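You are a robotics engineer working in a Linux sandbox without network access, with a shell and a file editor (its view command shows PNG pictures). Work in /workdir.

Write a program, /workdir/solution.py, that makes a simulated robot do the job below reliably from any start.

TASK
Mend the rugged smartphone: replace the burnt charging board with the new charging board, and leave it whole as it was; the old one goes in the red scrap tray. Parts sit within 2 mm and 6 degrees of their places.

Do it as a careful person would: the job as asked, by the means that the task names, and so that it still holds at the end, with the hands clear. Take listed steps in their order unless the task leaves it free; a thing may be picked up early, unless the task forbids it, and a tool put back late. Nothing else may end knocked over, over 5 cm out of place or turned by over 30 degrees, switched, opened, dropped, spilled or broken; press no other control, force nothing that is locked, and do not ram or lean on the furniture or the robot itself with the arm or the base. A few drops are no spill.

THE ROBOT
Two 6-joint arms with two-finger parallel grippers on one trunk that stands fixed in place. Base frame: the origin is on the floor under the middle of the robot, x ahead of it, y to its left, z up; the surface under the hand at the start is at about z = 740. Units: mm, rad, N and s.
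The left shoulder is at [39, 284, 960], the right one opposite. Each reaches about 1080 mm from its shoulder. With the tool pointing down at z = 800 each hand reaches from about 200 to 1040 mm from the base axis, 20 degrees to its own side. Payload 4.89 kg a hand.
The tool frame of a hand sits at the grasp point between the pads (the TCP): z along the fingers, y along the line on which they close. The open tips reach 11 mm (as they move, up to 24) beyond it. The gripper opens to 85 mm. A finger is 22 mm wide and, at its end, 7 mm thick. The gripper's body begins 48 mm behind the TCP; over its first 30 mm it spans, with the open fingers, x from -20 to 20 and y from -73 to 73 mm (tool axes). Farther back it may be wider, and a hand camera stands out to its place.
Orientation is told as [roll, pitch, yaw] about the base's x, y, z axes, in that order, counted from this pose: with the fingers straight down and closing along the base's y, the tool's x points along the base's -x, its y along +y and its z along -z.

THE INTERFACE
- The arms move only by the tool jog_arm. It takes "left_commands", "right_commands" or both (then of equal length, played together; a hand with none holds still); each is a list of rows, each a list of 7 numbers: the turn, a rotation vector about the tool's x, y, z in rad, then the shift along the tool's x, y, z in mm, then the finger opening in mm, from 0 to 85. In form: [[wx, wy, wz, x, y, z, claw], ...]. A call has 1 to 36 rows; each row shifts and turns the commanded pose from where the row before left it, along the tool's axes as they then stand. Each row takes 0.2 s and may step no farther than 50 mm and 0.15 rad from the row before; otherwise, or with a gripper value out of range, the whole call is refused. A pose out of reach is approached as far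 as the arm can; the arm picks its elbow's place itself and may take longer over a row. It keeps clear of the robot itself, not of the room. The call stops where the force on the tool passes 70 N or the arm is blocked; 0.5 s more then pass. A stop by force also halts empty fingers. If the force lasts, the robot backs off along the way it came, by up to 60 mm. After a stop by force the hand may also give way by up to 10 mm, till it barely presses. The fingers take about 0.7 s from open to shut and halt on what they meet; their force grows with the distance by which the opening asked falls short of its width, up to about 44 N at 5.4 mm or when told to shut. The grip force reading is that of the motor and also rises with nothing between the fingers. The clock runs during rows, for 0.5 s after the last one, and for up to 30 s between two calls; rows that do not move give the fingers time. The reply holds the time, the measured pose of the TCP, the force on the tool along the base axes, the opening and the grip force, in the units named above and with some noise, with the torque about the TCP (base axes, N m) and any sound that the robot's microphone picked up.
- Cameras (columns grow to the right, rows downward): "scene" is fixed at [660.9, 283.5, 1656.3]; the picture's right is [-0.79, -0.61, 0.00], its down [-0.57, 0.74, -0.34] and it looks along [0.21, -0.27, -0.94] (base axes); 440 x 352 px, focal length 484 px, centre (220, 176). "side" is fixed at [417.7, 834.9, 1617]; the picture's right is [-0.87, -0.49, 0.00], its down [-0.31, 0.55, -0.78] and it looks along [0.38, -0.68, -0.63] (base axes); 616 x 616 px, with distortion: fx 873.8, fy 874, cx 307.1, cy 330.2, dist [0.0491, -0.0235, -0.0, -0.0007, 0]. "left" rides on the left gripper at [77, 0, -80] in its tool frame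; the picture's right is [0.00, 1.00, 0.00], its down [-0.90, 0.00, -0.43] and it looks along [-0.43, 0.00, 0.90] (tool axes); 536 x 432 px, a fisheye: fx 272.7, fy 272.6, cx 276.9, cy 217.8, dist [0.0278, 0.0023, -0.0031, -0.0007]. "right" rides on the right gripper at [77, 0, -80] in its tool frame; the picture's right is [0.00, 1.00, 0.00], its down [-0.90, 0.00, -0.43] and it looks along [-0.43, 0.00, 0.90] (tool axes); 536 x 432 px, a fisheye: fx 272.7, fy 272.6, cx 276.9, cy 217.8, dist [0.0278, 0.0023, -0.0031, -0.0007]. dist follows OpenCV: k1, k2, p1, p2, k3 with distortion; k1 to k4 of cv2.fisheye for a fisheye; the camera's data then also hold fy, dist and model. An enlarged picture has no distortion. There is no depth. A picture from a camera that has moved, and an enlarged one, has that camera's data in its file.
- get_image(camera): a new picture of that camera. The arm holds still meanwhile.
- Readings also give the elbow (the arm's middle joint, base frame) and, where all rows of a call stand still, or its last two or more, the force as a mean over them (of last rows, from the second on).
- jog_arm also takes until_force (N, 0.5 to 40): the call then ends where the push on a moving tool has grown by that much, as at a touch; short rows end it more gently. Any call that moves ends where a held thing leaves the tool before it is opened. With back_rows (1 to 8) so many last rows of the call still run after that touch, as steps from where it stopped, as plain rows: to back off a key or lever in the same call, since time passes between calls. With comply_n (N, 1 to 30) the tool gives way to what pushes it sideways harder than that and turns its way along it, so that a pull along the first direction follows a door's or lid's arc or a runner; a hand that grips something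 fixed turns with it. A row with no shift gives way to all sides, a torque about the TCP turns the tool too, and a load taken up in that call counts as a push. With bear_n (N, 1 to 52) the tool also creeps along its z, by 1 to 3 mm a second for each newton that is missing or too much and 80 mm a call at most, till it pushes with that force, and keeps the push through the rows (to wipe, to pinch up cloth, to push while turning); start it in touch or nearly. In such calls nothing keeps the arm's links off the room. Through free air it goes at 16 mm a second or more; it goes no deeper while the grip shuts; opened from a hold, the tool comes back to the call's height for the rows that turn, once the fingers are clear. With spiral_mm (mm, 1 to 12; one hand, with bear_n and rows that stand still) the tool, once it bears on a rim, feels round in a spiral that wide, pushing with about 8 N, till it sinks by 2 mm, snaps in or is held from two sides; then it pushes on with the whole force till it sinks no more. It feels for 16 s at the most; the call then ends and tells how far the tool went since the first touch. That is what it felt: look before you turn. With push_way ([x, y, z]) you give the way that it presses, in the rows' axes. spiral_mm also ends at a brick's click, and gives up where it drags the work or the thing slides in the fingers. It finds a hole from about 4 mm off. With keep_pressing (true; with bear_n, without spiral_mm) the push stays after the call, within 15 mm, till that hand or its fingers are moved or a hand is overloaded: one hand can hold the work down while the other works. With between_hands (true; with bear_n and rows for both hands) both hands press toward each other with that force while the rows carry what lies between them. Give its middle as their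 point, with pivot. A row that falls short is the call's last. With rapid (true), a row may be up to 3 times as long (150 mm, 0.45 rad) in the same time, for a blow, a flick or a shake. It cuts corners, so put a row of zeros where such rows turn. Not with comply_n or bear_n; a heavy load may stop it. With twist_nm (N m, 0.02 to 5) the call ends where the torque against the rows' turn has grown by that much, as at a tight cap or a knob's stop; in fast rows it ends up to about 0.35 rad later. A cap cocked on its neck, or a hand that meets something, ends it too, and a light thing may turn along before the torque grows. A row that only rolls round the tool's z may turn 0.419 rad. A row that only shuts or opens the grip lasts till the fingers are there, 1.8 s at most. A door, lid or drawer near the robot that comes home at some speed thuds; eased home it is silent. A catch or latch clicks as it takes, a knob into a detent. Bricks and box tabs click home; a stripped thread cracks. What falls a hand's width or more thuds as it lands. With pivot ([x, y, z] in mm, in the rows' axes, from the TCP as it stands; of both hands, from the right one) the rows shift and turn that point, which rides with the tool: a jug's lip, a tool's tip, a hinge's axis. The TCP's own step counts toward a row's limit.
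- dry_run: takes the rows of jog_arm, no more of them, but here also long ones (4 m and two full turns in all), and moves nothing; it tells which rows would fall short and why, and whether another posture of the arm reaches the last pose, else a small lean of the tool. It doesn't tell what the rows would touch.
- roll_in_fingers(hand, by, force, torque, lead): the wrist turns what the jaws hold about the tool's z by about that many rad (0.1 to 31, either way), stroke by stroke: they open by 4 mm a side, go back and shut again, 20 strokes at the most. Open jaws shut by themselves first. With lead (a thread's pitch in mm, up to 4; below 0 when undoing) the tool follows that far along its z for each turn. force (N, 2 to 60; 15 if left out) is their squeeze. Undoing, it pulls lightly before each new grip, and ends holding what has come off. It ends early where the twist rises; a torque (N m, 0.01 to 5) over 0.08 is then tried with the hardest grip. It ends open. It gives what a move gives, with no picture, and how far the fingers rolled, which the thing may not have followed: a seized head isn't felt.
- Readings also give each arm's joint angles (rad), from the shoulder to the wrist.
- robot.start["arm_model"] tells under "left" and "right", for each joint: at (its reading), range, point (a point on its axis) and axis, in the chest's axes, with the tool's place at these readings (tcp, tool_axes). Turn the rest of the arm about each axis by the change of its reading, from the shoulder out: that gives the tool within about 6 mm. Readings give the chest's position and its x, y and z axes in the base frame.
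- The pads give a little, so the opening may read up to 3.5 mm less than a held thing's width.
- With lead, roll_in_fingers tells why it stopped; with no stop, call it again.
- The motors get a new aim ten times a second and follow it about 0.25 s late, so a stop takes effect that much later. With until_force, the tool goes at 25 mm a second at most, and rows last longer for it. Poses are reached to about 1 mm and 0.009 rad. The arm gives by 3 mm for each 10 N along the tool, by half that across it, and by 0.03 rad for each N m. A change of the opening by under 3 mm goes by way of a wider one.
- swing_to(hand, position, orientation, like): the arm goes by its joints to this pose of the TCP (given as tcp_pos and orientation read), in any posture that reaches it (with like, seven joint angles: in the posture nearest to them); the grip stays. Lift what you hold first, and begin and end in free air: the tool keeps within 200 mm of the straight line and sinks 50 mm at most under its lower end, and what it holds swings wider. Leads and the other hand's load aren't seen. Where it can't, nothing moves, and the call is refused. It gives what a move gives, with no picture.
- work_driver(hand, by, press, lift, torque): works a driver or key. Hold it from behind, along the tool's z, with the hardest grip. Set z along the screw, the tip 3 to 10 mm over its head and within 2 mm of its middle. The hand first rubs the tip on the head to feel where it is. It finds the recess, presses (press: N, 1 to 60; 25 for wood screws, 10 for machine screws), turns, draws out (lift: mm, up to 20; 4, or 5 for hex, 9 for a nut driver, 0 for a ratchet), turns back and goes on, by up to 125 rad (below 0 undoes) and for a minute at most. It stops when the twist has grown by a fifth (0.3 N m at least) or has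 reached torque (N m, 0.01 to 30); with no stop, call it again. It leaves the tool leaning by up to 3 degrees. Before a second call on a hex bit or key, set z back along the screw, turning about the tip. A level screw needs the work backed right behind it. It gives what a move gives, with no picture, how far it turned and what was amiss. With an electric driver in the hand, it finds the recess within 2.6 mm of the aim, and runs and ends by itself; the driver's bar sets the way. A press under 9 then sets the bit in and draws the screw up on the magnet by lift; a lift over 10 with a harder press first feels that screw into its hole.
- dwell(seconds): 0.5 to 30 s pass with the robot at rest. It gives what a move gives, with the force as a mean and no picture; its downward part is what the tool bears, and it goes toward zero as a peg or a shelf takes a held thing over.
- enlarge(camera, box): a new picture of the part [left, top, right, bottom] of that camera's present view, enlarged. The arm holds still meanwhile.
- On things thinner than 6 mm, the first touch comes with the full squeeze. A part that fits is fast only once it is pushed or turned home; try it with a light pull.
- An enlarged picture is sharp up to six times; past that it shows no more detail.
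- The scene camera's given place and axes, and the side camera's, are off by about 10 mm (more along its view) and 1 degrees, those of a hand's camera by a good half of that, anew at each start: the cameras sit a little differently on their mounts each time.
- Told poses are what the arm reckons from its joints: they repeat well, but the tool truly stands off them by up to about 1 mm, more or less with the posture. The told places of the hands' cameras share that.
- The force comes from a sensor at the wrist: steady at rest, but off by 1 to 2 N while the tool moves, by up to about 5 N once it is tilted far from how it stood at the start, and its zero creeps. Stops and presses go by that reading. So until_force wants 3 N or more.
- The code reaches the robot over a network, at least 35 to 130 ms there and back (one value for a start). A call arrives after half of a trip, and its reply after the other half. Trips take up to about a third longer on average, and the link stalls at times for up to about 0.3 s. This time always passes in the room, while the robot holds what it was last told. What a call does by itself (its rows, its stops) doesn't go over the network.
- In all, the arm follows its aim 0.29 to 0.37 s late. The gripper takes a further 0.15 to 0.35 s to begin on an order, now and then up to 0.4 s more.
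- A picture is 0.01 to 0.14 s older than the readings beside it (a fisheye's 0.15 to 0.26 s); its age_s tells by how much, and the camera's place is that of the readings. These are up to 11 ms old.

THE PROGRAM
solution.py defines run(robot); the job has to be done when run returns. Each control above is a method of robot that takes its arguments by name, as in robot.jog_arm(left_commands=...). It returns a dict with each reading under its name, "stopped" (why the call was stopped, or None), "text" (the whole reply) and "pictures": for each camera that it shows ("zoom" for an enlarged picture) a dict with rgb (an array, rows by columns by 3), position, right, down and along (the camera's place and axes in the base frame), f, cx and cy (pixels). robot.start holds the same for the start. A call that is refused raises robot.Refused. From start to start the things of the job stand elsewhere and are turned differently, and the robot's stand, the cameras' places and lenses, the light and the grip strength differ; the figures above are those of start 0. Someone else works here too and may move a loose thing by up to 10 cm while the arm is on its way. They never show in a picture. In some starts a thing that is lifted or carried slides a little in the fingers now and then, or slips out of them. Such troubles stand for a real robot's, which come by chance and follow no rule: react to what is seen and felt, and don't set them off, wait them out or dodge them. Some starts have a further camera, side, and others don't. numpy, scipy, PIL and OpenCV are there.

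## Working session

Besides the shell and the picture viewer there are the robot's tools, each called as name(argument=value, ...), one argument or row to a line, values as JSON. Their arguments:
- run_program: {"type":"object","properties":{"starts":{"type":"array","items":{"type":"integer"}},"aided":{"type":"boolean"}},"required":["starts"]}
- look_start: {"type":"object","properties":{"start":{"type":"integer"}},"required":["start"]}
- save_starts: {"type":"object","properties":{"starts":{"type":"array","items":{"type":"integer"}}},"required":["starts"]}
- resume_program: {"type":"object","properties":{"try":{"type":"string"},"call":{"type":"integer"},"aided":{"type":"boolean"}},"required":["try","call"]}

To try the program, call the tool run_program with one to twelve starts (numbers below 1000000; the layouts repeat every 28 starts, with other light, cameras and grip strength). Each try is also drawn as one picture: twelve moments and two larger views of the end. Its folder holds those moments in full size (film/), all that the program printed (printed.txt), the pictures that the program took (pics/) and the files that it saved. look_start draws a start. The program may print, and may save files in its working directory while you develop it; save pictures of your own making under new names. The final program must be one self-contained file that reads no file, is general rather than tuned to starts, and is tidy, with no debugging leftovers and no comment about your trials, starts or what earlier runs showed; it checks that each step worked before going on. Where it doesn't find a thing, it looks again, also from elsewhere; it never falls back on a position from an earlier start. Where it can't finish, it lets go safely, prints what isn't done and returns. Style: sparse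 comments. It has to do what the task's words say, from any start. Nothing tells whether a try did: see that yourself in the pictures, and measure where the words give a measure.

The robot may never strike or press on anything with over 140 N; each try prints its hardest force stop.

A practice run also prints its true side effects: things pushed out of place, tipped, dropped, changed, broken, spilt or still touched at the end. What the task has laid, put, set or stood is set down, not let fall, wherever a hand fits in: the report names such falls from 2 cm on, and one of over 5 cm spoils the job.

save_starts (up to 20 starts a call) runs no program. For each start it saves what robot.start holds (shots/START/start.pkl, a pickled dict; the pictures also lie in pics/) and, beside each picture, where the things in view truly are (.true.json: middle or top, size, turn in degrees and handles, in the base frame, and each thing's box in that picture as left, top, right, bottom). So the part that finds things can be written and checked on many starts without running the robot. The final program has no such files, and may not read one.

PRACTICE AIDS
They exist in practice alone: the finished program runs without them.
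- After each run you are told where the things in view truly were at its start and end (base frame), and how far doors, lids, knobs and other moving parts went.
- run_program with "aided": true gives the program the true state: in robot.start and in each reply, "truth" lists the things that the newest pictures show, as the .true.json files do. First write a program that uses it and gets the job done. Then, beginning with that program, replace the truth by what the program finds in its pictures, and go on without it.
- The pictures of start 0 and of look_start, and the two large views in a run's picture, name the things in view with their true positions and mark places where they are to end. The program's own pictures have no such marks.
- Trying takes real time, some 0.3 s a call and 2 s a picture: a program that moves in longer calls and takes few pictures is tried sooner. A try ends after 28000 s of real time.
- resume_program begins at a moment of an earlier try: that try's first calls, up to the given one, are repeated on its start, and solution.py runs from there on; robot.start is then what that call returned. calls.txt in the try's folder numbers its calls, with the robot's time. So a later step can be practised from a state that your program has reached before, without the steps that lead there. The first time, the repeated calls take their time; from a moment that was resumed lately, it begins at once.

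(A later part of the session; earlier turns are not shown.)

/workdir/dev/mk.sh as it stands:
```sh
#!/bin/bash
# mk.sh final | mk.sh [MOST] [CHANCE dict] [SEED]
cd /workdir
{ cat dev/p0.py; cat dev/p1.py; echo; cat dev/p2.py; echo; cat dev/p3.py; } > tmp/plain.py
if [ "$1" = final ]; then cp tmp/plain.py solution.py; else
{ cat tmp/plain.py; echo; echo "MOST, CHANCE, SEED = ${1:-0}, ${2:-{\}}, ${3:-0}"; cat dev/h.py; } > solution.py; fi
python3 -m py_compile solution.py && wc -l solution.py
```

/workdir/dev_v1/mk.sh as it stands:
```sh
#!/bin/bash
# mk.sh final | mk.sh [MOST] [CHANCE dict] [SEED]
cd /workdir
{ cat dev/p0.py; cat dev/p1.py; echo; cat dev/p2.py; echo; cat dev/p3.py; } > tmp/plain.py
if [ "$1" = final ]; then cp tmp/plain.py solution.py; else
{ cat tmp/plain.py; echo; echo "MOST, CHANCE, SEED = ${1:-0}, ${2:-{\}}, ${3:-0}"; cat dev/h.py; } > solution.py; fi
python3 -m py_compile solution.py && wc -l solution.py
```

```bash
cd /workdir; dev/mk.sh final; wc solution.py; sed -n 1,420p solution.py
```

```text
1158 solution.py
 1158  7763 60063 solution.py
import math
from collections import namedtuple
from contextlib import suppress
from itertools import islice, product

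import cv2
import numpy as np
from scipy.ndimage import gaussian_filter1d, maximum_filter
from scipy.optimize import least_squares
from scipy.spatial.transform import Rotation

inv, norm, rad = np.linalg.inv, np.linalg.norm, math.radians
DOWN = np.diag([-1.0, 1.0, -1.0, 1.0])


# Poses are 4 x 4 matrices, in mm.

def shift(x=0.0, y=0.0, z=0.0):
    T = np.eye(4)
    T[:3, 3] = x, y, z
    return T


def turn(x=0.0, y=0.0, z=0.0):
    T = np.eye(4)
    T[:3, :3] = cv2.Rodrigues(np.array([x, y, z], float))[0]
    return T


def spin(T):
    return Rotation.from_matrix(T[:3, :3]).as_rotvec()


def heading(T):
    return np.arctan2(-T[..., 0, 1], T[..., 1, 1])


def tilt(T):
    return np.arccos(np.clip(T[..., 2, 2], -1, 1))


def apply(T, points):
    return points @ T[:3, :3].T + T[:3, 3]


def apart(A, B):
    return norm(A[:3, 3] - B[:3, 3])


def tip(opening):
    """How far the finger tips reach beyond the TCP."""
    return np.interp(opening, [0, 15, 30, 45, 60, 85], [24.2, 24.5, 23.6, 21.9, 19.0, 11.1])


# Colour cues: each rises by about 1 across the edge of a surface of its colour.

def ramp(v, low, high):
    return np.clip((v - low) / (high - low), 0, 1)


def colour(hue, spread, saturation):
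    def cue(rgb):
        h, s, v = np.moveaxis(cv2.cvtColor(rgb, cv2.COLOR_RGB2HSV), -1, 0)
        off = np.abs((h - hue + 180) % 360 - 180)
        return ramp(off, 1.6 * spread, spread) * ramp(s, *saturation) * ramp(v, 6, 16)
    return cue


def light(rgb):
    return np.log(rgb.mean(-1) + 4) * 1.4


def dark(rgb):
    return -light(rgb)


def black(rgb):
    return dark(rgb.max(-1, keepdims=True))


def pale(rgb):
    return 0.5 * light(rgb) - ramp(np.ptp(rgb, axis=-1) / (rgb.max(-1) + 10), 0.18, 0.45)


def against(cue):
    return lambda rgb: -cue(rgb)


def green(rgb):
    return 1.2 * ramp((rgb @ np.float32([-1, 2, -1])) / (rgb[..., 1] + 10), 0.08, 0.42)


def blue(rgb):
    return 1.2 * ramp((rgb[..., 2] - rgb[..., 1]) / (rgb[..., 2] + 8), 0.12, 0.48)


orange, red = colour(26, 12, (0.27, 0.65)), colour(2, 9, (0.3, 0.6))
mat = colour(207, 12, (0.15, 0.25))
MAT_RGB = np.array([0.76, 1.0, 1.17])

Solid = namedtuple('Solid', 'cue points size shaded flat weight', defaults=(False, 1))


def solid(cue, length, width, radius, z, top, x=0.0, y=0.0, shaded=False):
    """A rounded box from z to top. A shaded one has no clear foot."""
    a = np.radians(np.arange(4)[:, None] * 90 + np.linspace(0, 90, 6))
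    sx, sy = np.array([[1, -1, -1, 1], [1, 1, -1, -1]])[..., None]
    ring = np.c_[(x + sx * (length / 2 - radius) + radius * np.cos(a)).ravel(),
                 (y + sy * (width / 2 - radius) + radius * np.sin(a)).ravel()]
    points = np.vstack([np.c_[ring, np.full(len(ring), h)] for h in sorted({z, top})])
    return Solid(cue, points, min(length, width), shaded)


def mark(cue, length, width, radius, z, x=0.0, y=0.0, height=0.0, weight=1):
    """A feature that shows from above only."""
    return solid(cue, length, width, radius, z, z + height, x, y)._replace(flat=True, weight=weight)


def rim(points, image, count):
    """Evenly spaced points on the outline of a convex body's image, with the outward normals there."""
    a = cv2.convexHull(image.astype(np.float32), returnPoints=False)[:, 0]
    b = np.roll(a, -1)
    side = image[b] - image[a]
    ends = np.r_[0, np.cumsum(norm(points[b] - points[a], axis=1) * 1e-6 + norm(side, axis=1))]
    s = (np.arange(count) + 0.5) * ends[-1] / count
    k = np.searchsorted(ends, s) - 1
    t = ((s - ends[k]) / (ends[k + 1] - ends[k]))[:, None]
    n = side[k] @ [[0, -1], [1, 0]] / (norm(side[k], axis=1)[:, None] + 1e-9)
    n *= np.sign(((image[a[k]] - image.mean(0)) * n).sum(1))[:, None]
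    return points[a[k]] * (1 - t) + points[b[k]] * t, n


class View:
    """A picture of a hand camera. mount takes the camera's told pose to its true one, in the tool frame."""

    def __init__(self, picture, tool, opening, mount):
        self.rgb = picture['rgb'].astype(np.float32)
        self.tool, self.opening = tool, opening
        u, _, vt = np.linalg.svd(np.array([picture['right'], picture['down'], picture['along']], float).T)
        self.told = shift(*picture['position'])
        self.told[:3, :3] = u @ vt
        self.correct(mount)
        self.f = np.array([picture['f'], picture.get('fy', picture['f'])])
        self.centre = np.array([picture['cx'], picture['cy']]) - 0.5
        self.dist = picture['dist'] if picture.get('model') == 'fisheye' else None

    def correct(self, mount):
        self.pose = self.tool @ mount @ inv(self.tool) @ self.told

    def project(self, points):
        v = (points - self.pose[:3, 3]) @ self.pose[:3, :3]
        if self.dist is None:
            return self.centre + self.f * v[..., :2] / np.maximum(v[..., 2:], 1)
        r = norm(v[..., :2], axis=-1) + 1e-9
        a = np.arctan2(r, v[..., 2])
        return self.centre + self.f * v[..., :2] * (a * np.polyval([*self.dist[::-1], 1], a * a) / r)[..., None]

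    def sample(self, uv):
        m = uv.reshape(-1, uv.shape[-2], 2).astype(np.float32)
        rgb = cv2.remap(self.rgb, m, None, cv2.INTER_LINEAR, borderMode=cv2.BORDER_REPLICATE)
        return rgb.reshape(*uv.shape[:-1], 3)

    def shows(self, points):
        """Which points are in the picture and not behind the gripper."""
        uv = self.project(points)
        seen = np.all((uv > 3) & (uv < np.array(self.rgb.shape[1::-1]) - 4), -1)
        eye = apply(inv(self.tool), self.pose[:3, 3])
        ray = apply(inv(self.tool), points) - eye + 1e-9
        gap, end = self.opening / 2, tip(self.opening)
        boxes = [((-11.3, gap - 0.6, end - 38), (11.3, gap + 8, end)),
                 ((-8, gap + 6, end - 50), (8, gap + 17, end - 10)),
                 ((-20, 0.7 * gap + 2, -48), (20, 73, end - 50)),
                 ((-20, 0, -120), (20, 73, -48))]
        for box, side in product(boxes, (1, -1)):
            a, b = [(np.array(corner) * [1, side, 1] - eye) / ray for corner in box]
            seen &= np.minimum(a, b).max(-1) >= np.minimum(np.maximum(a, b).min(-1), 1)
        return seen


def outlines(view, model, pose):
    """For each body of the model: the points of its outline that should show, and their normals in the picture."""
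    eye, hulls = apply(inv(pose), view.pose[:3, 3]), []
    for body in model[::-1]:
        if body.flat and eye[2] < 0.25 * norm(eye):
            continue
        image = view.project(apply(pose, body.points))
        count = body.weight * np.clip(norm(np.ptp(body.points, axis=0)) * 2, 16, 110)
        points, n = rim(body.points, image, int(count))
        seen = view.shows(apply(pose, points))
        if body.shaded and abs(eye[2]) > 0.4 * norm(eye):
            seen &= (points[:, 2] - body.points[:, 2].mean()) * eye[2] > 0
        for hull in hulls:
            seen &= [cv2.pointPolygonTest(hull, uv, True) < -2 for uv in view.project(apply(pose, points)).tolist()]
        hulls.append(cv2.convexHull(image.astype(np.float32)))
        if seen.any():
            yield body.cue, points[seen], n[seen]


class Edge:
    """The picture across an outline, up to reach (mm) to either side of where the pose puts it."""

    def __init__(self, view, pose, cue, points, n, reach):
        self.view, self.points = view, points
        self.uv = view.project(apply(pose, points))
        scale = view.f[0] / max(30, (pose[:3, 3] - view.pose[:3, 3]) @ view.pose[:3, 2])
        unit = max(1.0, scale / 5)
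        self.n, self.pitch = n / scale, unit / scale
        w = int(reach / self.pitch) + 5
        across = n[:, None, None] * np.arange(-w, w + 1)[:, None, None]
        along = (n @ [[0, 1], [-1, 0]])[:, None, None] * np.array([-1.5, -0.5, 0.5, 1.5])[:, None]
        self.rgb = view.sample(self.uv[:, None, None] + unit * (across + along)).mean(2)
        total, j = np.cumsum(np.pad(cue(self.rgb), ((0, 0), (1, 0))), 1), np.arange(4, 2 * w - 3)
        step = (total[:, j] - total[:, j - 3] - total[:, j + 4] + total[:, j + 1]) / 3
        self.step, self.middle = np.clip(step, 0, 0.6 + 0.1 * np.abs(step)), w - 4

    def travel(self, pose):
        return ((self.view.project(apply(pose, self.points)) - self.uv) * self.n).sum(1)

    def support(self, offsets, blur):
        step = np.pad(gaussian_filter1d(self.step, blur / self.pitch, axis=1), ((0, 0), (1, 1)))
        index = np.clip(np.round(offsets / self.pitch).astype(int) + self.middle + 1, 0, step.shape[1] - 1)
        return step[np.arange(len(step)), index].sum(-1)

    def offsets(self):
        """How far out the edge runs at each point, in mm; NaN where none shows."""
        row, j = np.arange(len(self.step)), np.arange(self.rgb.shape[1]) - 4
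        at = (self.step - 0.15 * (j[4:-4] / self.middle - 1) ** 2).argmax(1)
        contrast = self.rgb[row, at + 1] - self.rgb[row, at + 7]
        slope = -(gaussian_filter1d(self.rgb, 0.8, axis=1, order=1) * contrast[:, None]).sum(2)
        k = np.where(np.abs(j - at[:, None]) <= 2, slope, -1e9).argmax(1)
        left, peak, right = (slope[row, k + d] for d in (-1, 0, 1))
        fine = np.clip(0.5 * (right - left) / np.maximum(2 * peak - left - right, 1e-6), -0.7, 0.7)
        return np.where(self.step[row, at] > 0.28, (j[k] + fine - self.middle) * self.pitch, np.nan)


Fit = namedtuple('Fit', 'pose share score')


def fit(model, views, pose, freedom, reach=4.0, axes=np.eye(4)):
    """Lays the model's outlines on the pictures' edges and tells what share of them match.

    freedom holds the expected errors of the pose along and about the given axes, in mm and rad."""
    def moved(x):
        d = axes[:3, :3] @ (x * freedom).reshape(2, 3).T
        return shift(*(pose[:3, 3] + d[:, 0])) @ turn(*d[:, 1]) @ shift(*-pose[:3, 3]) @ pose

    x, rng = np.zeros(6), np.random.default_rng(0)
    for span in (reach, reach / 2, 1.0, 0.8)[reach <= 2:]:
        T = moved(x)
        edges = [Edge(view, T, *line, span) for view in views for line in outlines(view, model, T)]
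        if not edges:
            return Fit(pose, 0.0, -99.0)
        slopes = [np.stack([edge.travel(moved(x + 1e-3 * e)) * 1e3 for e in np.eye(6)]) for edge in edges]
        J, step = np.hstack(slopes).T, np.zeros(6)
        if span > 1:
            spread = inv(np.linalg.cholesky(J.T @ J / len(J) / (span / 2.5) ** 2 + np.eye(6) / 2))
            best = np.zeros((1, 6))
            for size in (1, 0.5, 0.25, 0.12):
                scatter = size * rng.normal(size=(360, 6)) @ spread
                tries = np.vstack([best, np.repeat(best, 360 // len(best), 0) + scatter])
                worth = sum(edge.support(tries @ slope, size * span / 8) for edge, slope in zip(edges, slopes))
                best = tries[np.argsort(0.3 * ((x + tries) ** 2).sum(1) - worth)[:12]]
            x = x + best[0]
            continue
        offsets = np.nan_to_num(np.concatenate([edge.offsets() for edge in edges]), nan=99)
        for width in np.geomspace(span, span / 2.5, 6):
            w = (1 + ((J @ step - offsets) / width) ** 2) ** -2 / 0.3 ** 2
            step = np.linalg.solve(J.T @ (J * w[:, None]) + np.eye(6), J.T @ (w * offsets) - x)
        x = x + step
    miss = np.abs(J @ step - offsets) / np.concatenate([[max(0.4, 1.3 * e.pitch)] * len(e.uv) for e in edges])
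    count = max(len(miss), 20)
    return Fit(moved(x), np.sum(miss < 1) / count, np.sum(np.maximum(1 - miss ** 2, 0)) - 0.35 * count - 0.5 * x @ x)


def lattice(corner, size, pitch, z):
    return np.dstack([corner + pitch * np.indices(size).transpose(1, 2, 0), np.full(size, z)])


def plan_view(views, cue, points):
    """The cue at these points, as a mean over the views; NaN where nothing shows."""
    seen = [view.shows(points) for view in views]
    with np.errstate(invalid='ignore'):
        return sum(cue(view.sample(view.project(points))) * s for view, s in zip(views, seen)) / sum(seen)


def search(model, views, middle, span, heights, period, under=None):
    """Likely level poses of the model within span of the middle and above what lies under it, the best first."""
    radius = max(norm(body.points[:, :2], axis=1).max() for body in model)
    slack = [min(body.size / 4, radius / 10 + 1) for body in model]
    pitch = float(np.clip(0.8 * min(slack), 0.9, 4))
    pad = int((radius + max(slack)) / pitch) + 2
    inner = (2 * np.broadcast_to(span, 2) / pitch).astype(int) + 1
    corner = np.array(middle[:2]) - span
    level = np.mean([body.points[:, 2].mean() for body in model])
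    floor = under(lattice(corner, inner, pitch, 0)) if under else 0
    best, choice, options = np.full(inner, -9.0), np.zeros(inner, int), []
    for z in heights:
        field = lattice(corner - pad * pitch, inner + 2 * pad, pitch, z + level)
        maps = {cue: plan_view(views, cue, field).astype(np.float32) for cue in {body.cue for body in model}}
        for yaw in np.linspace(0, period, math.ceil(period * radius / 2 / pitch), endpoint=False):
            score, probes = np.zeros(inner, np.float32), 0
            for body, d in zip(model, slack):
                points = apply(turn(z=yaw), body.points)[:, :2]
                points, n = rim(points, points, 12 if body.size < 8 else 20)
                for a, b in zip(*((np.round((points + k * n) / pitch)).astype(int) + pad for k in (-d, d))):
                    a, b = (maps[body.cue][i:i + inner[0], j:j + inner[1]] for i, j in (a, b))
                    score += body.weight * np.fmin(np.fmax(a - b, -0.1), 0.7)
                    probes += body.weight
            score *= (floor < z + 4) / (0.7 * probes)
            choice[score > best] = len(options)
            best = np.maximum(best, score)
            options.append(shift(z=z) @ turn(z=yaw))
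    peaks, poses = np.argwhere((best == maximum_filter(best, 3)) & (best > 0.2)), []
    for peak in sorted(peaks, key=lambda p: -best[tuple(p)]):
        pose = shift(*(corner + peak * pitch)) @ options[choice[tuple(peak)]]
        if all(norm((pose - other)[:2, 3]) > 0.4 * radius for other in poses):
            poses.append(pose)
            yield pose, best[tuple(peak)]


def calibrate(views, model, apparent, pose):
    """The camera's mount and the model's level pose, from the poses at which it appears in the views."""
    sights = []
    for view, seen in zip(views, apparent):
        for body in model:
            own = fit([body], [view], seen, (2, 2, 0, 0, 0, 0), 2)
            if own.share > 0.5:
                centre = body.points.mean(0)
                sights.append((view, centre, view.project(apply(own.pose, centre))))

    def unpack(x):
        return shift(*x[:3]) @ turn(*x[3:6]), shift(*x[6:8]) @ pose @ turn(z=x[8])

    def misses(x):
        mount, T = unpack(x)
        for view in views:
            view.correct(mount)
        pixels = [view.project(apply(T, centre)) - uv for view, centre, uv in sights]
        return np.r_[np.ravel(pixels), x[:3] / 30, x[3:6] / 0.05]

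    x = least_squares(misses, np.zeros(9), x_scale=[1, 1, 1, 0.01, 0.01, 0.01, 1, 1, 0.01]).x
    return *unpack(x), np.sqrt(np.mean(misses(x) ** 2)) if len(sights) >= 11 else math.inf



# The things. Each frame lies under the middle of its thing, with x toward the phone's camera end.

Box = namedtuple('Box', 'length width low top x y', defaults=(0.0, 0.0))
Grasp = namedtuple('Grasp', 'pose width worth')
Place = namedtuple('Place', 'base pose slack ways')  # slack: x, y, z, tilt, heading; ways: (cost, pose in the place)
PLAY = 6.0
CORNERS = [(1, -1), (1, 1), (-1, -1), (-1, 1)]
POSTS = [(60.2 * i, 23.2 * j) for i, j in CORNERS]
HOLES = [60, 20, -20, -60]
LEAFLET = 175  # how far behind the phone's middle the free bench ends


def grid(box, pitch):
    spans = (box.x - box.length / 2, box.length), (box.y - box.width / 2, box.width), (box.low, box.top - box.low)
    return np.array(list(product(*(a + np.linspace(0, d, math.ceil(d / pitch) + 1) for a, d in spans))))


def usual(x, z, lean, width):
    """A grasp across y with the fingers' near lower corner at (x, z)."""
    return Grasp(shift(x, 0, z) @ turn(y=-lean) @ DOWN @ shift(-11, 0, -tip(width)), width, 1.0)


class Thing:
    """model is what the camera sees of it, askew what it sees once it has fallen, boxes what the fingers meet.

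    turns is its symmetry about z, need the share of its outline that has to match."""

    def __init__(self, name, model, boxes, turns=1, need=0.6, grasps=(), askew=(), latches=False, loose=False):
        self.name, self.model, self.askew, self.boxes, self.need = name, model, askew, boxes, need
        self.twins, self.period = [turn(z=2 * math.pi * k / turns) for k in range(turns)], 2 * math.pi / turns
        self.grasps, self.latches, self.loose = list(grasps), latches, loose
        self.points = np.vstack([grid(box, 4) for box in boxes])
        self.radius = norm(self.points[:, :2], axis=1).max()
        self.pose = self.seat = self.spare = None
        self.latched = False

    def twin(self, pose, like):
        """Of the poses that look the same, the one nearest to another."""
        return max((pose @ T for T in self.twins), key=lambda T: np.trace(T[:3, :3].T @ like[:3, :3]))

    def any_grasps(self):
        """All ways to take one of its boxes between the fingers, whatever lies around it."""
        found = []
        frames = [turn(z=k * math.pi / 2) for k in range(4)] + [turn(x=k * math.pi / 2) for k in (1, -1)]
        offsets = np.array(list(product(np.arange(-18, 19, 1.5), np.arange(-10, 10.1, 1))))
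        clouds = [grid(box, 1.5) for box in self.boxes]

        def covered(points, margin):
            inside = np.abs(points[:, 0] - offsets[:, :1]) < 11 + margin
            return np.sum(inside & (points[:, 2] < offsets[:, 1:] + margin), 1)

        for frame, cloud in product(frames, clouds):
            centre = shift(*cloud.mean(0)) @ frame
            local, width = apply(inv(centre), np.vstack(clouds)), np.ptp(apply(inv(centre), cloud)[:, 1])
            out = np.abs(local[:, 1]) - width / 2
            flank, beyond = (np.unique(local[rows] * [1, 0, 1], axis=0) for rows in (np.abs(out) < 0.1, out > 0.3))
            if not 3 < width < 75 or np.ptp(cloud[:, 0]) < 5 or np.any(norm(beyond, axis=1) < 1.2):
                continue
            for lean in np.radians(np.arange(0, 360, 9)):
                R = turn(y=-lean) @ DOWN
                area = covered(apply(inv(R), flank), -0.8) / len(flank) * np.prod(np.ptp(flank, axis=0)[::2])
                for k in np.flatnonzero((area > 5) & (covered(apply(inv(R), beyond), 0.7) == 0)):
                    x, z = offsets[k]
                    worth = math.sqrt(min(area[k], 40) / 40) - 0.008 * abs(x) - 0.15 * (width > 40)
                    found.append(Grasp(centre @ R @ shift(x, 0, z - tip(width)), width, worth))
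        return found


def make_phone():
    boxes = [Box(199, 109, 0, 14), Box(136, 62, 14, 18), Box(48, 44, 18, 25, -6), Box(2, 48, 18, 23, -31),
             Box(30, 50, 18, 24.5, 39), Box(14, 14, 24, 32, 41, 12)]
    for (i, j), post in zip(CORNERS, POSTS):
        boxes += [Box(40, 6, 14, 19, 54.5 * i, 34 * j), Box(6, 25, 14, 19, 71.5 * i, 24.5 * j),
                  Box(68, 3, 14, 29, 34 * i, 29.5 * j), Box(3, 31, 14, 29, 66.5 * i, 15.5 * j),
                  Box(8, 8, 18, 32, *post), Box(5, 6, 18, 22, -49 + 10.5 * i, 12 * j)]
```

```bash
cd /workdir; sed -n 420,800p solution.py
```

```text
                  Box(8, 8, 18, 32, *post), Box(5, 6, 18, 22, -49 + 10.5 * i, 12 * j)]
    return Thing('phone', [solid(orange, 15, 15, 5, 32.3, 40.7, *post) for post in POSTS], boxes, 2)


def make_guard(k):
    model = [solid(orange, 4.4, 4.4, 2.2, -5.6, 0), solid(orange, 15, 15, 5, 0.3, 8.7)]
    boxes = [Box(15, 6, 0, 9), Box(6, 15, 0, 9), Box(12, 12, 0, 9), Box(4, 4, -6, 0)]
    leaning = [usual(-11 + 15 * min(a, 0.4), 1 - 1.25 * min(a, 0.4), a, 15) for a in np.radians(np.arange(0, 37, 2))]
    grasps = [g._replace(pose=turn(z=i * math.pi / 2) @ g.pose) for g in leaning for i in range(4)]
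    return Thing(f'corner guard {k + 1}', model, boxes, 4, 0.7, grasps, latches=True)


def make_cover():
    model = [solid(green, 136, 61.9, 8.5, 2.2, 2.7), mark(against(green), 16, 16, 3, 2.4, 41, 12)]
    boxes = [Box(136, 62, 0, 3), Box(70, 36, 3, 10)]
    return Thing('back cover', model, boxes, grasps=[usual(-11, 4, 0, 36)], askew=[model[:1]])


def make_cable():
    model = [solid(orange, 73.7, 9.8, 0.5, 1.1, 1.5), mark(pale, 24, 9.8, 1, 3.8)]
    boxes = [Box(74, 10, 0, 1.5), Box(24, 10, 0, 4)]
    return Thing('link cable', model, boxes, 2, grasps=[usual(-11, 0.2, 0, 10)], askew=[model[:1]], latches=True)


def make_speaker():
    model = [solid(dark, 12, 26, 1.4, 0.3, 4.9, shaded=True), mark(light, 7.2, 15.2, 2.3, 5.2, weight=3)]
    boxes, askew = [Box(12, 26, 0, 5)], [model[:1], [solid(dark, 5, 26, 1, -6, 6)]]
    return Thing('loudspeaker', model, boxes, 2, grasps=[usual(-0.3, 1, 0, 26)], askew=askew, latches=True)


def make_board(name, cue, marks):
    model = [solid(cue, 22, 26, 1.2, 0.4, 2.5, shaded=True), *marks]
    boxes, askew = [Box(22, 26, 0, 3.5), Box(4, 9, 3.5, 5, 7.5, -5)], [model[:1], [solid(cue, 4, 26, 1, -11, 11)]]
    return Thing(name, model, boxes, grasps=[usual(-2, 0, 0.3, 26)], askew=askew)


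def make_holders():
    holes = [mark(black, 6, 6, 3, 10, 0, y) for y in HOLES]
    rails = [Box(6, 126, 3, 11, x) for x in (-28, 28)]
    walls = [Box(100, 6, 4, 25, 0, y) for y in (-34.5, 34.5)] + [Box(6, 75, 4, 25, x) for x in (-47, 47)]
    return (Thing('pin block', [mark(pale, 30, 150, 4, 10), *holes], [Box(30, 150, 0, 10)], 2, 0.4, loose=True),
            Thing('cover rest', [solid(against(mat), 100, 130, 3, 0, 3)], [Box(100, 130, 0, 3), *rails], 2, 0.4,
                  loose=True),
            Thing('scrap tray', [solid(red, 100, 75, 11, 1, 24, shaded=True)], [Box(100, 75, 0, 4), *walls], 2, 0.5,
                  loose=True),
            Thing('spares rest', [], [Box(24, 50, 0, 3), *(Box(5.5, 46, 3, 11, x) for x in (-6.5, 6.5))]))


def gripper(widths):
    """Points on the outside of the gripper, in the tool frame, when it is opened for each of these widths."""
    across = np.linspace(0, 7 + PLAY / 2, 4)
    finger = np.array([(x, y, 0) for x in np.linspace(-11, 11, 9) for y in across]
                      + [(x, y, -z) for x in (-11, 11) for y in across for z in (3, 6, 9, 13, 18, 26, 38)]
                      + [(x, y, z) for x in (-7, 7) for y, z in ((13, -11), (17, -13), (32, -45))])
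    finger = finger + np.c_[0 * widths, widths / 2, tip(widths)][:, None]
    body = [*product((-20, 20), (-73, 0, 73), (-48,)), *product((60, 95), (-25, 0, 25), (-68, -95))]
    return np.hstack([finger, finger * [1, -1, 1], np.broadcast_to(body, (len(widths), len(body), 3))])


class Stuck(Exception):
    """The job cannot go on."""


class Upset(Exception):
    """A move did not go as meant: the load slipped, or the arm did not get there."""


class Hand:
    def __init__(self, robot, side):
        self.robot, self.side = robot, side
        self.sound, self.holds = '', None
        self.read(robot.start)
        self.aim, self.claw = self.pose.copy(), min(85.0, self.opening)
        model = robot.start['arm_model'][side]
        points, n, z = np.array(model['point']), np.array(model['axis'][1]), np.array(model['tool_axes'][2])
        wrist = points[6] + z * ((points[5] - points[6]) @ z)
        self.base = points[0] + robot.start['chest position']
        self.span = sum(norm(np.cross(points[b] - points[a], n)) for a, b in ((1, 3), (3, 4)))
        self.length, self.link = norm(model['tcp'] - wrist), norm(wrist - points[5])
        self.offset = (wrist - points[0]) @ n

    def read(self, reply):
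        self.pose = shift(*reply[self.side + '_tcp_pos'])
        self.pose[:3, :3] = Rotation.from_euler('xyz', reply[self.side + '_orientation']).as_matrix() @ DOWN[:3, :3]
        self.opening = reply[self.side + '_opening']
        self.stopped = reply.get('stopped') or ''
        heard = ' '.join(line for line in reply.get('text', '').split('\n') if line.startswith('heard'))
        if 'snap' in heard or 'pop' in heard:
            self.sound = max(('snap', 'pop'), key=heard.rfind)

    def reaches(self, T):
        w = T[..., :3, 3] - self.length * T[..., :3, 2] - self.base
        a = np.arctan2(w[..., 1], w[..., 0]) - np.arcsin(np.clip(self.offset / norm(w[..., :2], axis=-1), -1, 1))
        n = np.stack([-np.sin(a), np.cos(a), 0 * a], -1)
        link = np.cross(T[..., :3, 2], n)
        link *= self.link / norm(link, axis=-1, keepdims=True)
        return norm(w - self.offset * n - link, axis=-1) < self.span - 10

    def within(self, T):
        """The pose, drawn toward the shoulder as far as the reach needs."""
        T = T.copy()
        while not self.reaches(T):
            T[:2, 3] += 0.004 * (self.base[:2] - T[:2, 3])
        return T

    def play(self, rows, **options):
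        self.read(self.robot.jog_arm(**{self.side + '_commands': rows}, **options))
        self.claw = rows[-1][6]
        for row in rows:
            self.aim = self.aim @ shift(*row[3:6]) @ turn(*row[:3])
        off = inv(self.aim) @ self.pose
        if self.stopped or options or norm(off[:3, 3]) > 2.5 or norm(spin(off)) > 0.02:
            self.aim = self.pose.copy()
        if self.holds is not None and abs(self.opening - self.holds) > 2:
            raise Upset
        return not self.stopped

    def move(self, *goals, step=45.0, claw=None, rest=0, **options):
        claw = float(self.claw if claw is None else claw)
        rows, T = [], self.aim
        for goal in goals:
            w, d = spin(inv(T) @ goal), goal[:3, 3] - T[:3, 3]
            n = max(1, math.ceil(norm(d) / step), math.ceil(norm(w) / 0.14))
            for i in range(n):
                rows.append([float(v) for v in (*w / n, *(T @ turn(*w * i / n))[:3, :3].T @ d / n, claw)])
            T = goal
        rows += [[0.0] * 6 + [claw]] * rest
        return all(self.play(rows[i:i + 36], **options) for i in range(0, len(rows), 36))

    def grip(self, claw):
        self.holds = None
        self.play([[0.0] * 6 + [float(min(85, claw))]])

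    def rise(self, height, **options):
        return self.move(shift(z=height) @ self.aim, **options)

    def feel(self, z, force=3):
        """Straight down to a touch that is expected at height z."""
        steps = [shift(z=z + d - self.pose[2, 3]) @ self.aim for d in range(3, -5, -1) if z + d < self.pose[2, 3]]
        return not self.move(*steps or [self.aim], step=2.5, until_force=force)

    def centre(self, goal):
        """The arm lands up to 1 mm off, so it steps aside and comes back until it stands true."""
        for k in range(10):
            miss, twist = goal[:3, 3] - self.pose[:3, 3], spin(goal @ inv(self.pose))
            if norm(miss[:2]) < 0.3 + 0.03 * k and norm(twist) < 0.007 + 0.001 * k:
                return
            if norm(miss) > 5:
                raise Upset
            T = turn(*twist * (abs(twist) > 0.0045)) @ self.aim
            T[:3, 3] = self.aim[:3, 3] + 0.7 * miss
            self.move(shift(2 * math.cos(2.4 * k), 2 * math.sin(2.4 * k), 2) @ T, T)


class Bench:
    """What is known of the things on the bench, and the looking that keeps it true."""

    def __init__(self, robot):
        self.robot, self.hand = robot, Hand(robot, 'left')
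        self.table, self.mount, self.gains, self.load = 740.0, np.eye(4), np.ones(3), np.zeros((0, 3))
        self.lens = View(robot.start['pictures']['left'], self.hand.pose, self.hand.opening, self.mount)
        self.phone, self.guards = make_phone(), [make_guard(k) for k in range(4)]
        self.cover, self.cable, self.speaker = make_cover(), make_cable(), make_speaker()
        self.burnt = make_board('burnt charging board', dark, [mark(green, 4.5, 4.5, 2.25, 2.7, -0.65, -9.45, weight=2),
                                                               mark(green, 4.2, 4.2, 2.1, 2.7, 6.8, 9.5, weight=2)])
        self.board = make_board('new charging board', blue, [mark(black, 4.1, 9, 0.4, 2.8, 7.5, -5, 1.2, weight=2)])
        self.block, self.rest, self.tray, self.stand = make_holders()
        self.ground = Thing('mat', [], [Box(1, 1, -1, 0)])
        self.stack = [*self.guards, self.cover, self.cable, self.speaker, self.burnt]
        self.things = [self.phone, *self.stack, self.board, self.block, self.rest, self.tray, self.stand]

    def others(self, thing=None):
        return [t for t in self.things if t is not thing and t.pose is not None]

    def relief(self, without, margin):
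        """A function that tells the height of what lies under points, with all outlines widened by the margin."""
        corner, shapes = np.array([350, -500]), []
        for thing in self.others(without):
            for box in thing.boxes:
                box = Box(*np.maximum(np.add(box[:2], 2 * margin), 0.1), *box[2:])
                points = apply(thing.pose, grid(box, 999))
                shapes.append((points[:, 2].max(), cv2.convexHull(np.int32((points[:, 1::-1] - corner[::-1]) * 32))))
        height = np.full((1700, 2400), self.table, np.float32)
        for top, outline in sorted(shapes, key=lambda shape: shape[0]):
            cv2.fillConvexPoly(height, outline, float(max(top, self.table)), shift=4)

        def under(points):
            index = np.clip(((points[..., :2] - corner) * 2 + 0.5).astype(int), 0, np.array(height.shape) - 1)
            return height[index[..., 0], index[..., 1]]
        return under

    def travel(self, goal, stay_up=False, **options):
        """Up, across at a height that clears everything, and down."""
        hand, step = self.hand, 45 if self.hand.holds is None else 20
        points = np.vstack([*gripper(np.array([15.0, hand.opening, options.get('claw', 15)])), self.load])
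        top = max([apply(t.pose, t.points)[:, 2].max() for t in self.others()] + [self.table + 32])
        for _ in range(3):
            a, b = hand.aim.copy(), goal.copy()
            swing = turn(z=(heading(b) - heading(a)) / 2)
            middle = swing @ a @ turn(*spin(inv(swing @ a) @ inv(swing) @ b) / 2)
            z = top + 7 - min((points @ T[2, :3]).min() for T in (a, middle, b))
            a[2, 3], b[2, 3] = max(a[2, 3], z), max(b[2, 3], z)
            middle[:3, 3] = (a[:3, 3] + b[:3, 3]) / 2
            b = hand.within(b)
            if not hand.move(a, a, hand.within(middle), b, step=step, **options):
                break
            if apart(hand.pose, b) < 3 and norm(spin(inv(b) @ hand.pose)) < 0.03:
                if not stay_up and apart(b, goal) > 0.1:
                    hand.move(goal, step=step, **options)
                return
        raise Upset

    def go_see(self, T, point, claw=85):
        """To this pose, leaning about the point where the reach needs it, and long enough at rest for a picture."""
        hand = self.hand
        if self.phone.pose is not None:
            T = shift(min(0, self.phone.pose[0, 3] + LEAFLET - 40 - T[0, 3])) @ T
        axis = np.cross(hand.base - point, [0, 0, -1])
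        poses = [shift(*point) @ turn(*rad(lean) * axis / norm(axis)) @ shift(*-point) @ T for lean in range(0, 25, 3)]
        goal = next(filter(hand.reaches, poses), poses[-1])
        try:
            self.travel(goal, True, claw=claw if hand.holds is None else 0, rest=3)
        except Upset:
            hand.rise(0, rest=3)

    def above(self, point, height, yaw=0.0, x=0.0, y=0.0):
        point = np.r_[point[:2], self.table + 15]
        self.go_see(shift(*point[:2], self.table + height) @ turn(z=yaw) @ shift(x, y) @ DOWN, point)

    def picture(self, point=None, size=None):
        """The whole view, or an enlarged one of a field of this size around the point."""
        hand, lens = self.hand, self.lens
        if point is None:
            shot = self.robot.get_image(camera='left')['pictures']['left']
        else:
            lens.pose = hand.pose @ self.mount @ inv(lens.tool) @ lens.told
            frame = np.array(lens.rgb.shape[1::-1])
            half = np.clip(lens.f[0] * math.atan(size / 2 / norm(point - lens.pose[:3, 3])), 20, frame.min() / 2)
            centre = np.clip(lens.project(point), half, frame - half)
            box = [int(v) for v in (*(centre - half), *(centre + half))]
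            shot = self.robot.enlarge(camera='left', box=box)['pictures']['zoom']
        return View({**shot, 'rgb': shot['rgb'] * self.gains}, hand.pose, hand.opening, self.mount)

    def portrait(self, thing, pose, margin=35):
        return self.picture(apply(pose, thing.model[-1].points.mean(0) * [0, 0, 1]), 2 * thing.radius + margin)

    def find_phone(self):
        """Finds the phone by its guards, and from them how the hand camera truly sits."""
        phone = self.phone
        for x, y in ((720, 60), (760, -150), (760, 260), (600, 60)):
            self.above((x, y), 290)
            found = search(phone.model, [self.picture()], (760, y), (300, 330), [self.table], math.pi)
            if any(worth > 0.6 and self.gauge(phone.twin(pose, np.eye(4))) for pose, worth in islice(found, 2)):
                return
        raise Stuck('the phone was not found')

    def balance(self, middle):
        """Takes the colour cast out of the pictures to come, with the mat around this point as the sample."""
        self.above(middle, 260, 0, -60)
        view, points = self.picture(), lattice(middle[:2] - [130, 200], (20, 40), 10, self.table)
        rgb = view.sample(view.project(points))[view.shows(points)] + 1
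        self.gains *= MAT_RGB / np.median(rgb / rgb[:, 1:2], axis=0)

    def gauge(self, pose):
        phone, hand, views, apparent = self.phone, self.hand, [], []
        self.balance(pose[:3, 3])
        for yaw, x, y in ((1.57, 0, 0), (0, -10, 55), (0, -10, -55), (-1.57, 0, 0)):
            self.above(pose[:3, 3], 110, yaw, x, y)
            views.append(self.picture(apply(pose, np.array([0, 0, 36])), 175))
            found = search(phone.model, views[-1:], pose[:2, 3], 35, self.table + np.array([-10, 0, 10]), math.pi)
            apparent += [fit(phone.model, views[-1:], phone.twin(seen, pose), (5, 5, 10, 0.02, 0.02, 0.05), 6).pose
                         for seen, _ in islice(found, 1)]
        if len(apparent) < len(views):
            return False
        _, pose, error = calibrate(views, phone.model, apparent, pose)
        if error > 1.5:
            return False
        hump = shift(z=39 + tip(0)) @ shift(*pose[:3, 3]) @ DOWN
        self.travel(shift(z=25) @ hump, claw=0, rest=2)
        touches = [math.inf]
        for depth in (0, 0, 8, 8, 16, 16):
            if hand.feel(hump[2, 3] - depth):
                touches.append(hand.pose[2, 3])
                hand.rise(6)
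                if abs(touches[-1] - touches[-2]) < 1:
                    break
        else:
            return False
        error = np.mean(touches[-2:]) - hump[2, 3]
        self.table += error
        self.mount, pose, _ = calibrate(views, phone.model, [pose] * len(views), shift(z=error) @ pose)
        lids = [fit(self.cover.model, views, pose @ T @ shift(z=29), (1, 1, 1, 0, 0, 0.01), 2) for T in phone.twins]
        phone.pose = pose @ phone.twins[np.argmax([lid.score for lid in lids])]
        self.ground.pose = shift(z=self.table)
        seats = [(*post, 32) for post in POSTS] + [(0, 0, 29), (-7, -5, 25), (-53.7, 0, 24), (-49, 0, 20)]
        for part, seat in zip(self.stack, seats):
            ways = [(0.6 * bool(k), T) for k, T in enumerate(part.twins)]
            part.pose, part.seat = phone.pose @ shift(*seat), Place(phone, shift(*seat), (1, 1, 0.9, 0.05, 0.06), ways)
        return True

    def survey(self):
        middle, views = self.phone.pose[:3, 3] - [40, 0, 0], []
        for y in (-110, 110):
            self.above(middle, 260, 0, -20, y)
            views.append(self.picture())
        for thing, z in ((self.block, 0), (self.tray, 0), (self.rest, 0), (self.board, 11)):
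            poses = self.guesses(thing, views, middle, (260, 380), [self.table + z], 4)
            fits = (self.examine(thing, thing.twin(pose, np.eye(4))) for pose in poses)
            if not any(found and found.share > 0.6 for found in fits):
                self.find(thing, middle)

    def glance(self, thing):
        """Whether one picture shows the thing level and about where it is thought to be."""
        freedom, reach = ((4, 4, 0.3, 0, 0, 0.04), 8) if thing.loose else ((1.5, 1.5, 0.15, 0.003, 0.003, 0.05), 4)
        found = fit(thing.model, [self.portrait(thing, thing.pose)], thing.pose, freedom, reach)
        if found.share < thing.need + 0.1 * (not thing.loose) or apart(found.pose, thing.pose) > 0.6 * reach:
            return False
        thing.pose = found.pose
        return True

    def stays(self, base):
        """Whether a holder still stands where it stood; if not, it is found anew."""
        if not base.loose or self.glance(base):
            return True
        if not self.examine(base, base.pose):
            self.find(base, base.pose[:3, 3])
        return False

    def rival(self, thing, pose):
        """Whether something else of the same look is there: another part, or a drawing on the leaflet."""
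        alike = self.guards if thing in self.guards else [self.burnt, self.board] if thing is self.burnt else []
        return pose[0, 3] > self.phone.pose[0, 3] + LEAFLET or any(
            t is not thing and t.pose is not None and norm((t.pose - pose)[:2, 3]) < 8 for t in alike)

    def guesses(self, thing, views, middle, span, heights, count):
        """Level poses at which the thing may be: face up, face down or on edge."""
        under, poses, models = self.relief(thing, 2), [], [thing.model, *thing.askew]
        for k, model in enumerate(models):
            found = search(model, views, middle, span, heights, thing.period, under)
            found = islice((pose for pose, _ in found if not self.rival(thing, pose)), 6 * count)
            if thing.radius < 25:
                fits = [fit(model, views, pose, (2, 2, 3, 0.1, 0.1, 0.1), 3) for pose in found]
                found = [f.pose for f in sorted(fits, key=lambda f: -f.score)]
            for pose in found:
                if len(poses) < count * (k + 1) / len(models) and all(apart(pose, other) > 6 for other in poses):
                    poses.append(shift(*pose[:3, 3]) @ turn(z=heading(pose)))
        return poses

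    def attitudes(self, thing):
        if thing in self.guards:
            return [turn(z=rad(yaw)) @ turn(y=rad(lean)) for lean in (0, 25, 51, 90, 135, 180)
                    for yaw in range(0, 360 if lean % 180 else 90, 30)]
        leans = [(0, 0), (180, 0)] + [v for a in (-22, 22, -50, 50, -90, 90) for v in ((a, 0), (0, a))
                                      if abs(a) < 25 or thing.radius < 25 or (v[0] and thing is self.cable)]
        return [turn(z=yaw) @ turn(*np.radians(v)) for v in leans for yaw in np.arange(0, thing.period, math.pi / 2)]

    def identify(self, thing, views, poses):
        """The best fit, in any attitude, near these level poses."""
        if thing.loose:
            fits = [fit(thing.model, views, pose @ turn(z=yaw), (8, 8, 0.3, 0, 0, 0.08), 16)
                    for pose in poses for yaw in (0, math.pi / 2)]
            return fit(thing.model, views, max(fits, key=lambda f: f.score).pose, (4, 4, 0.3, 0, 0, 0.04), 6)
        low, high = self.relief(thing, -1), self.relief(thing, 1.5)
        homes = [self.phone.pose @ thing.seat.pose] if thing.seat else []
        if thing in self.guards:
            homes = [self.phone.pose @ shift(*post, 32) for post in POSTS]
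            homes += [self.block.pose @ shift(0, y, 10) for y in HOLES]

        def rated(start, freedom, reach):
            """The fit, less what it sinks into other things or floats over them."""
            found = fit(thing.model, views, start, freedom, reach)
            points = apply(found.pose, thing.points)
            amiss = max((low(points) - points[:, 2]).max(), (points[:, 2] - high(points)).min())
            if tilt(found.pose) < 0.5 and any(apart(found.pose, T) < 5 for T in homes):
                amiss = 0
            return found._replace(score=found.score - 6 * np.clip(amiss - 1.5, 0, 5) - 2 * tilt(found.pose))

        centre = shift(z=thing.model[-1].points[:, 2].mean())
        starts = [pose @ centre @ R @ inv(centre) for pose in poses for R in self.attitudes(thing)]
        fits = sorted((rated(T, (3, 3, 4, 0.2, 0.2, 0.2), 5) for T in starts), key=lambda f: -f.score)
        return max((rated(f.pose, (2, 2, 2, 0.15, 0.15, 0.15), 3) for f in fits[:5]), key=lambda f: f.score)
```

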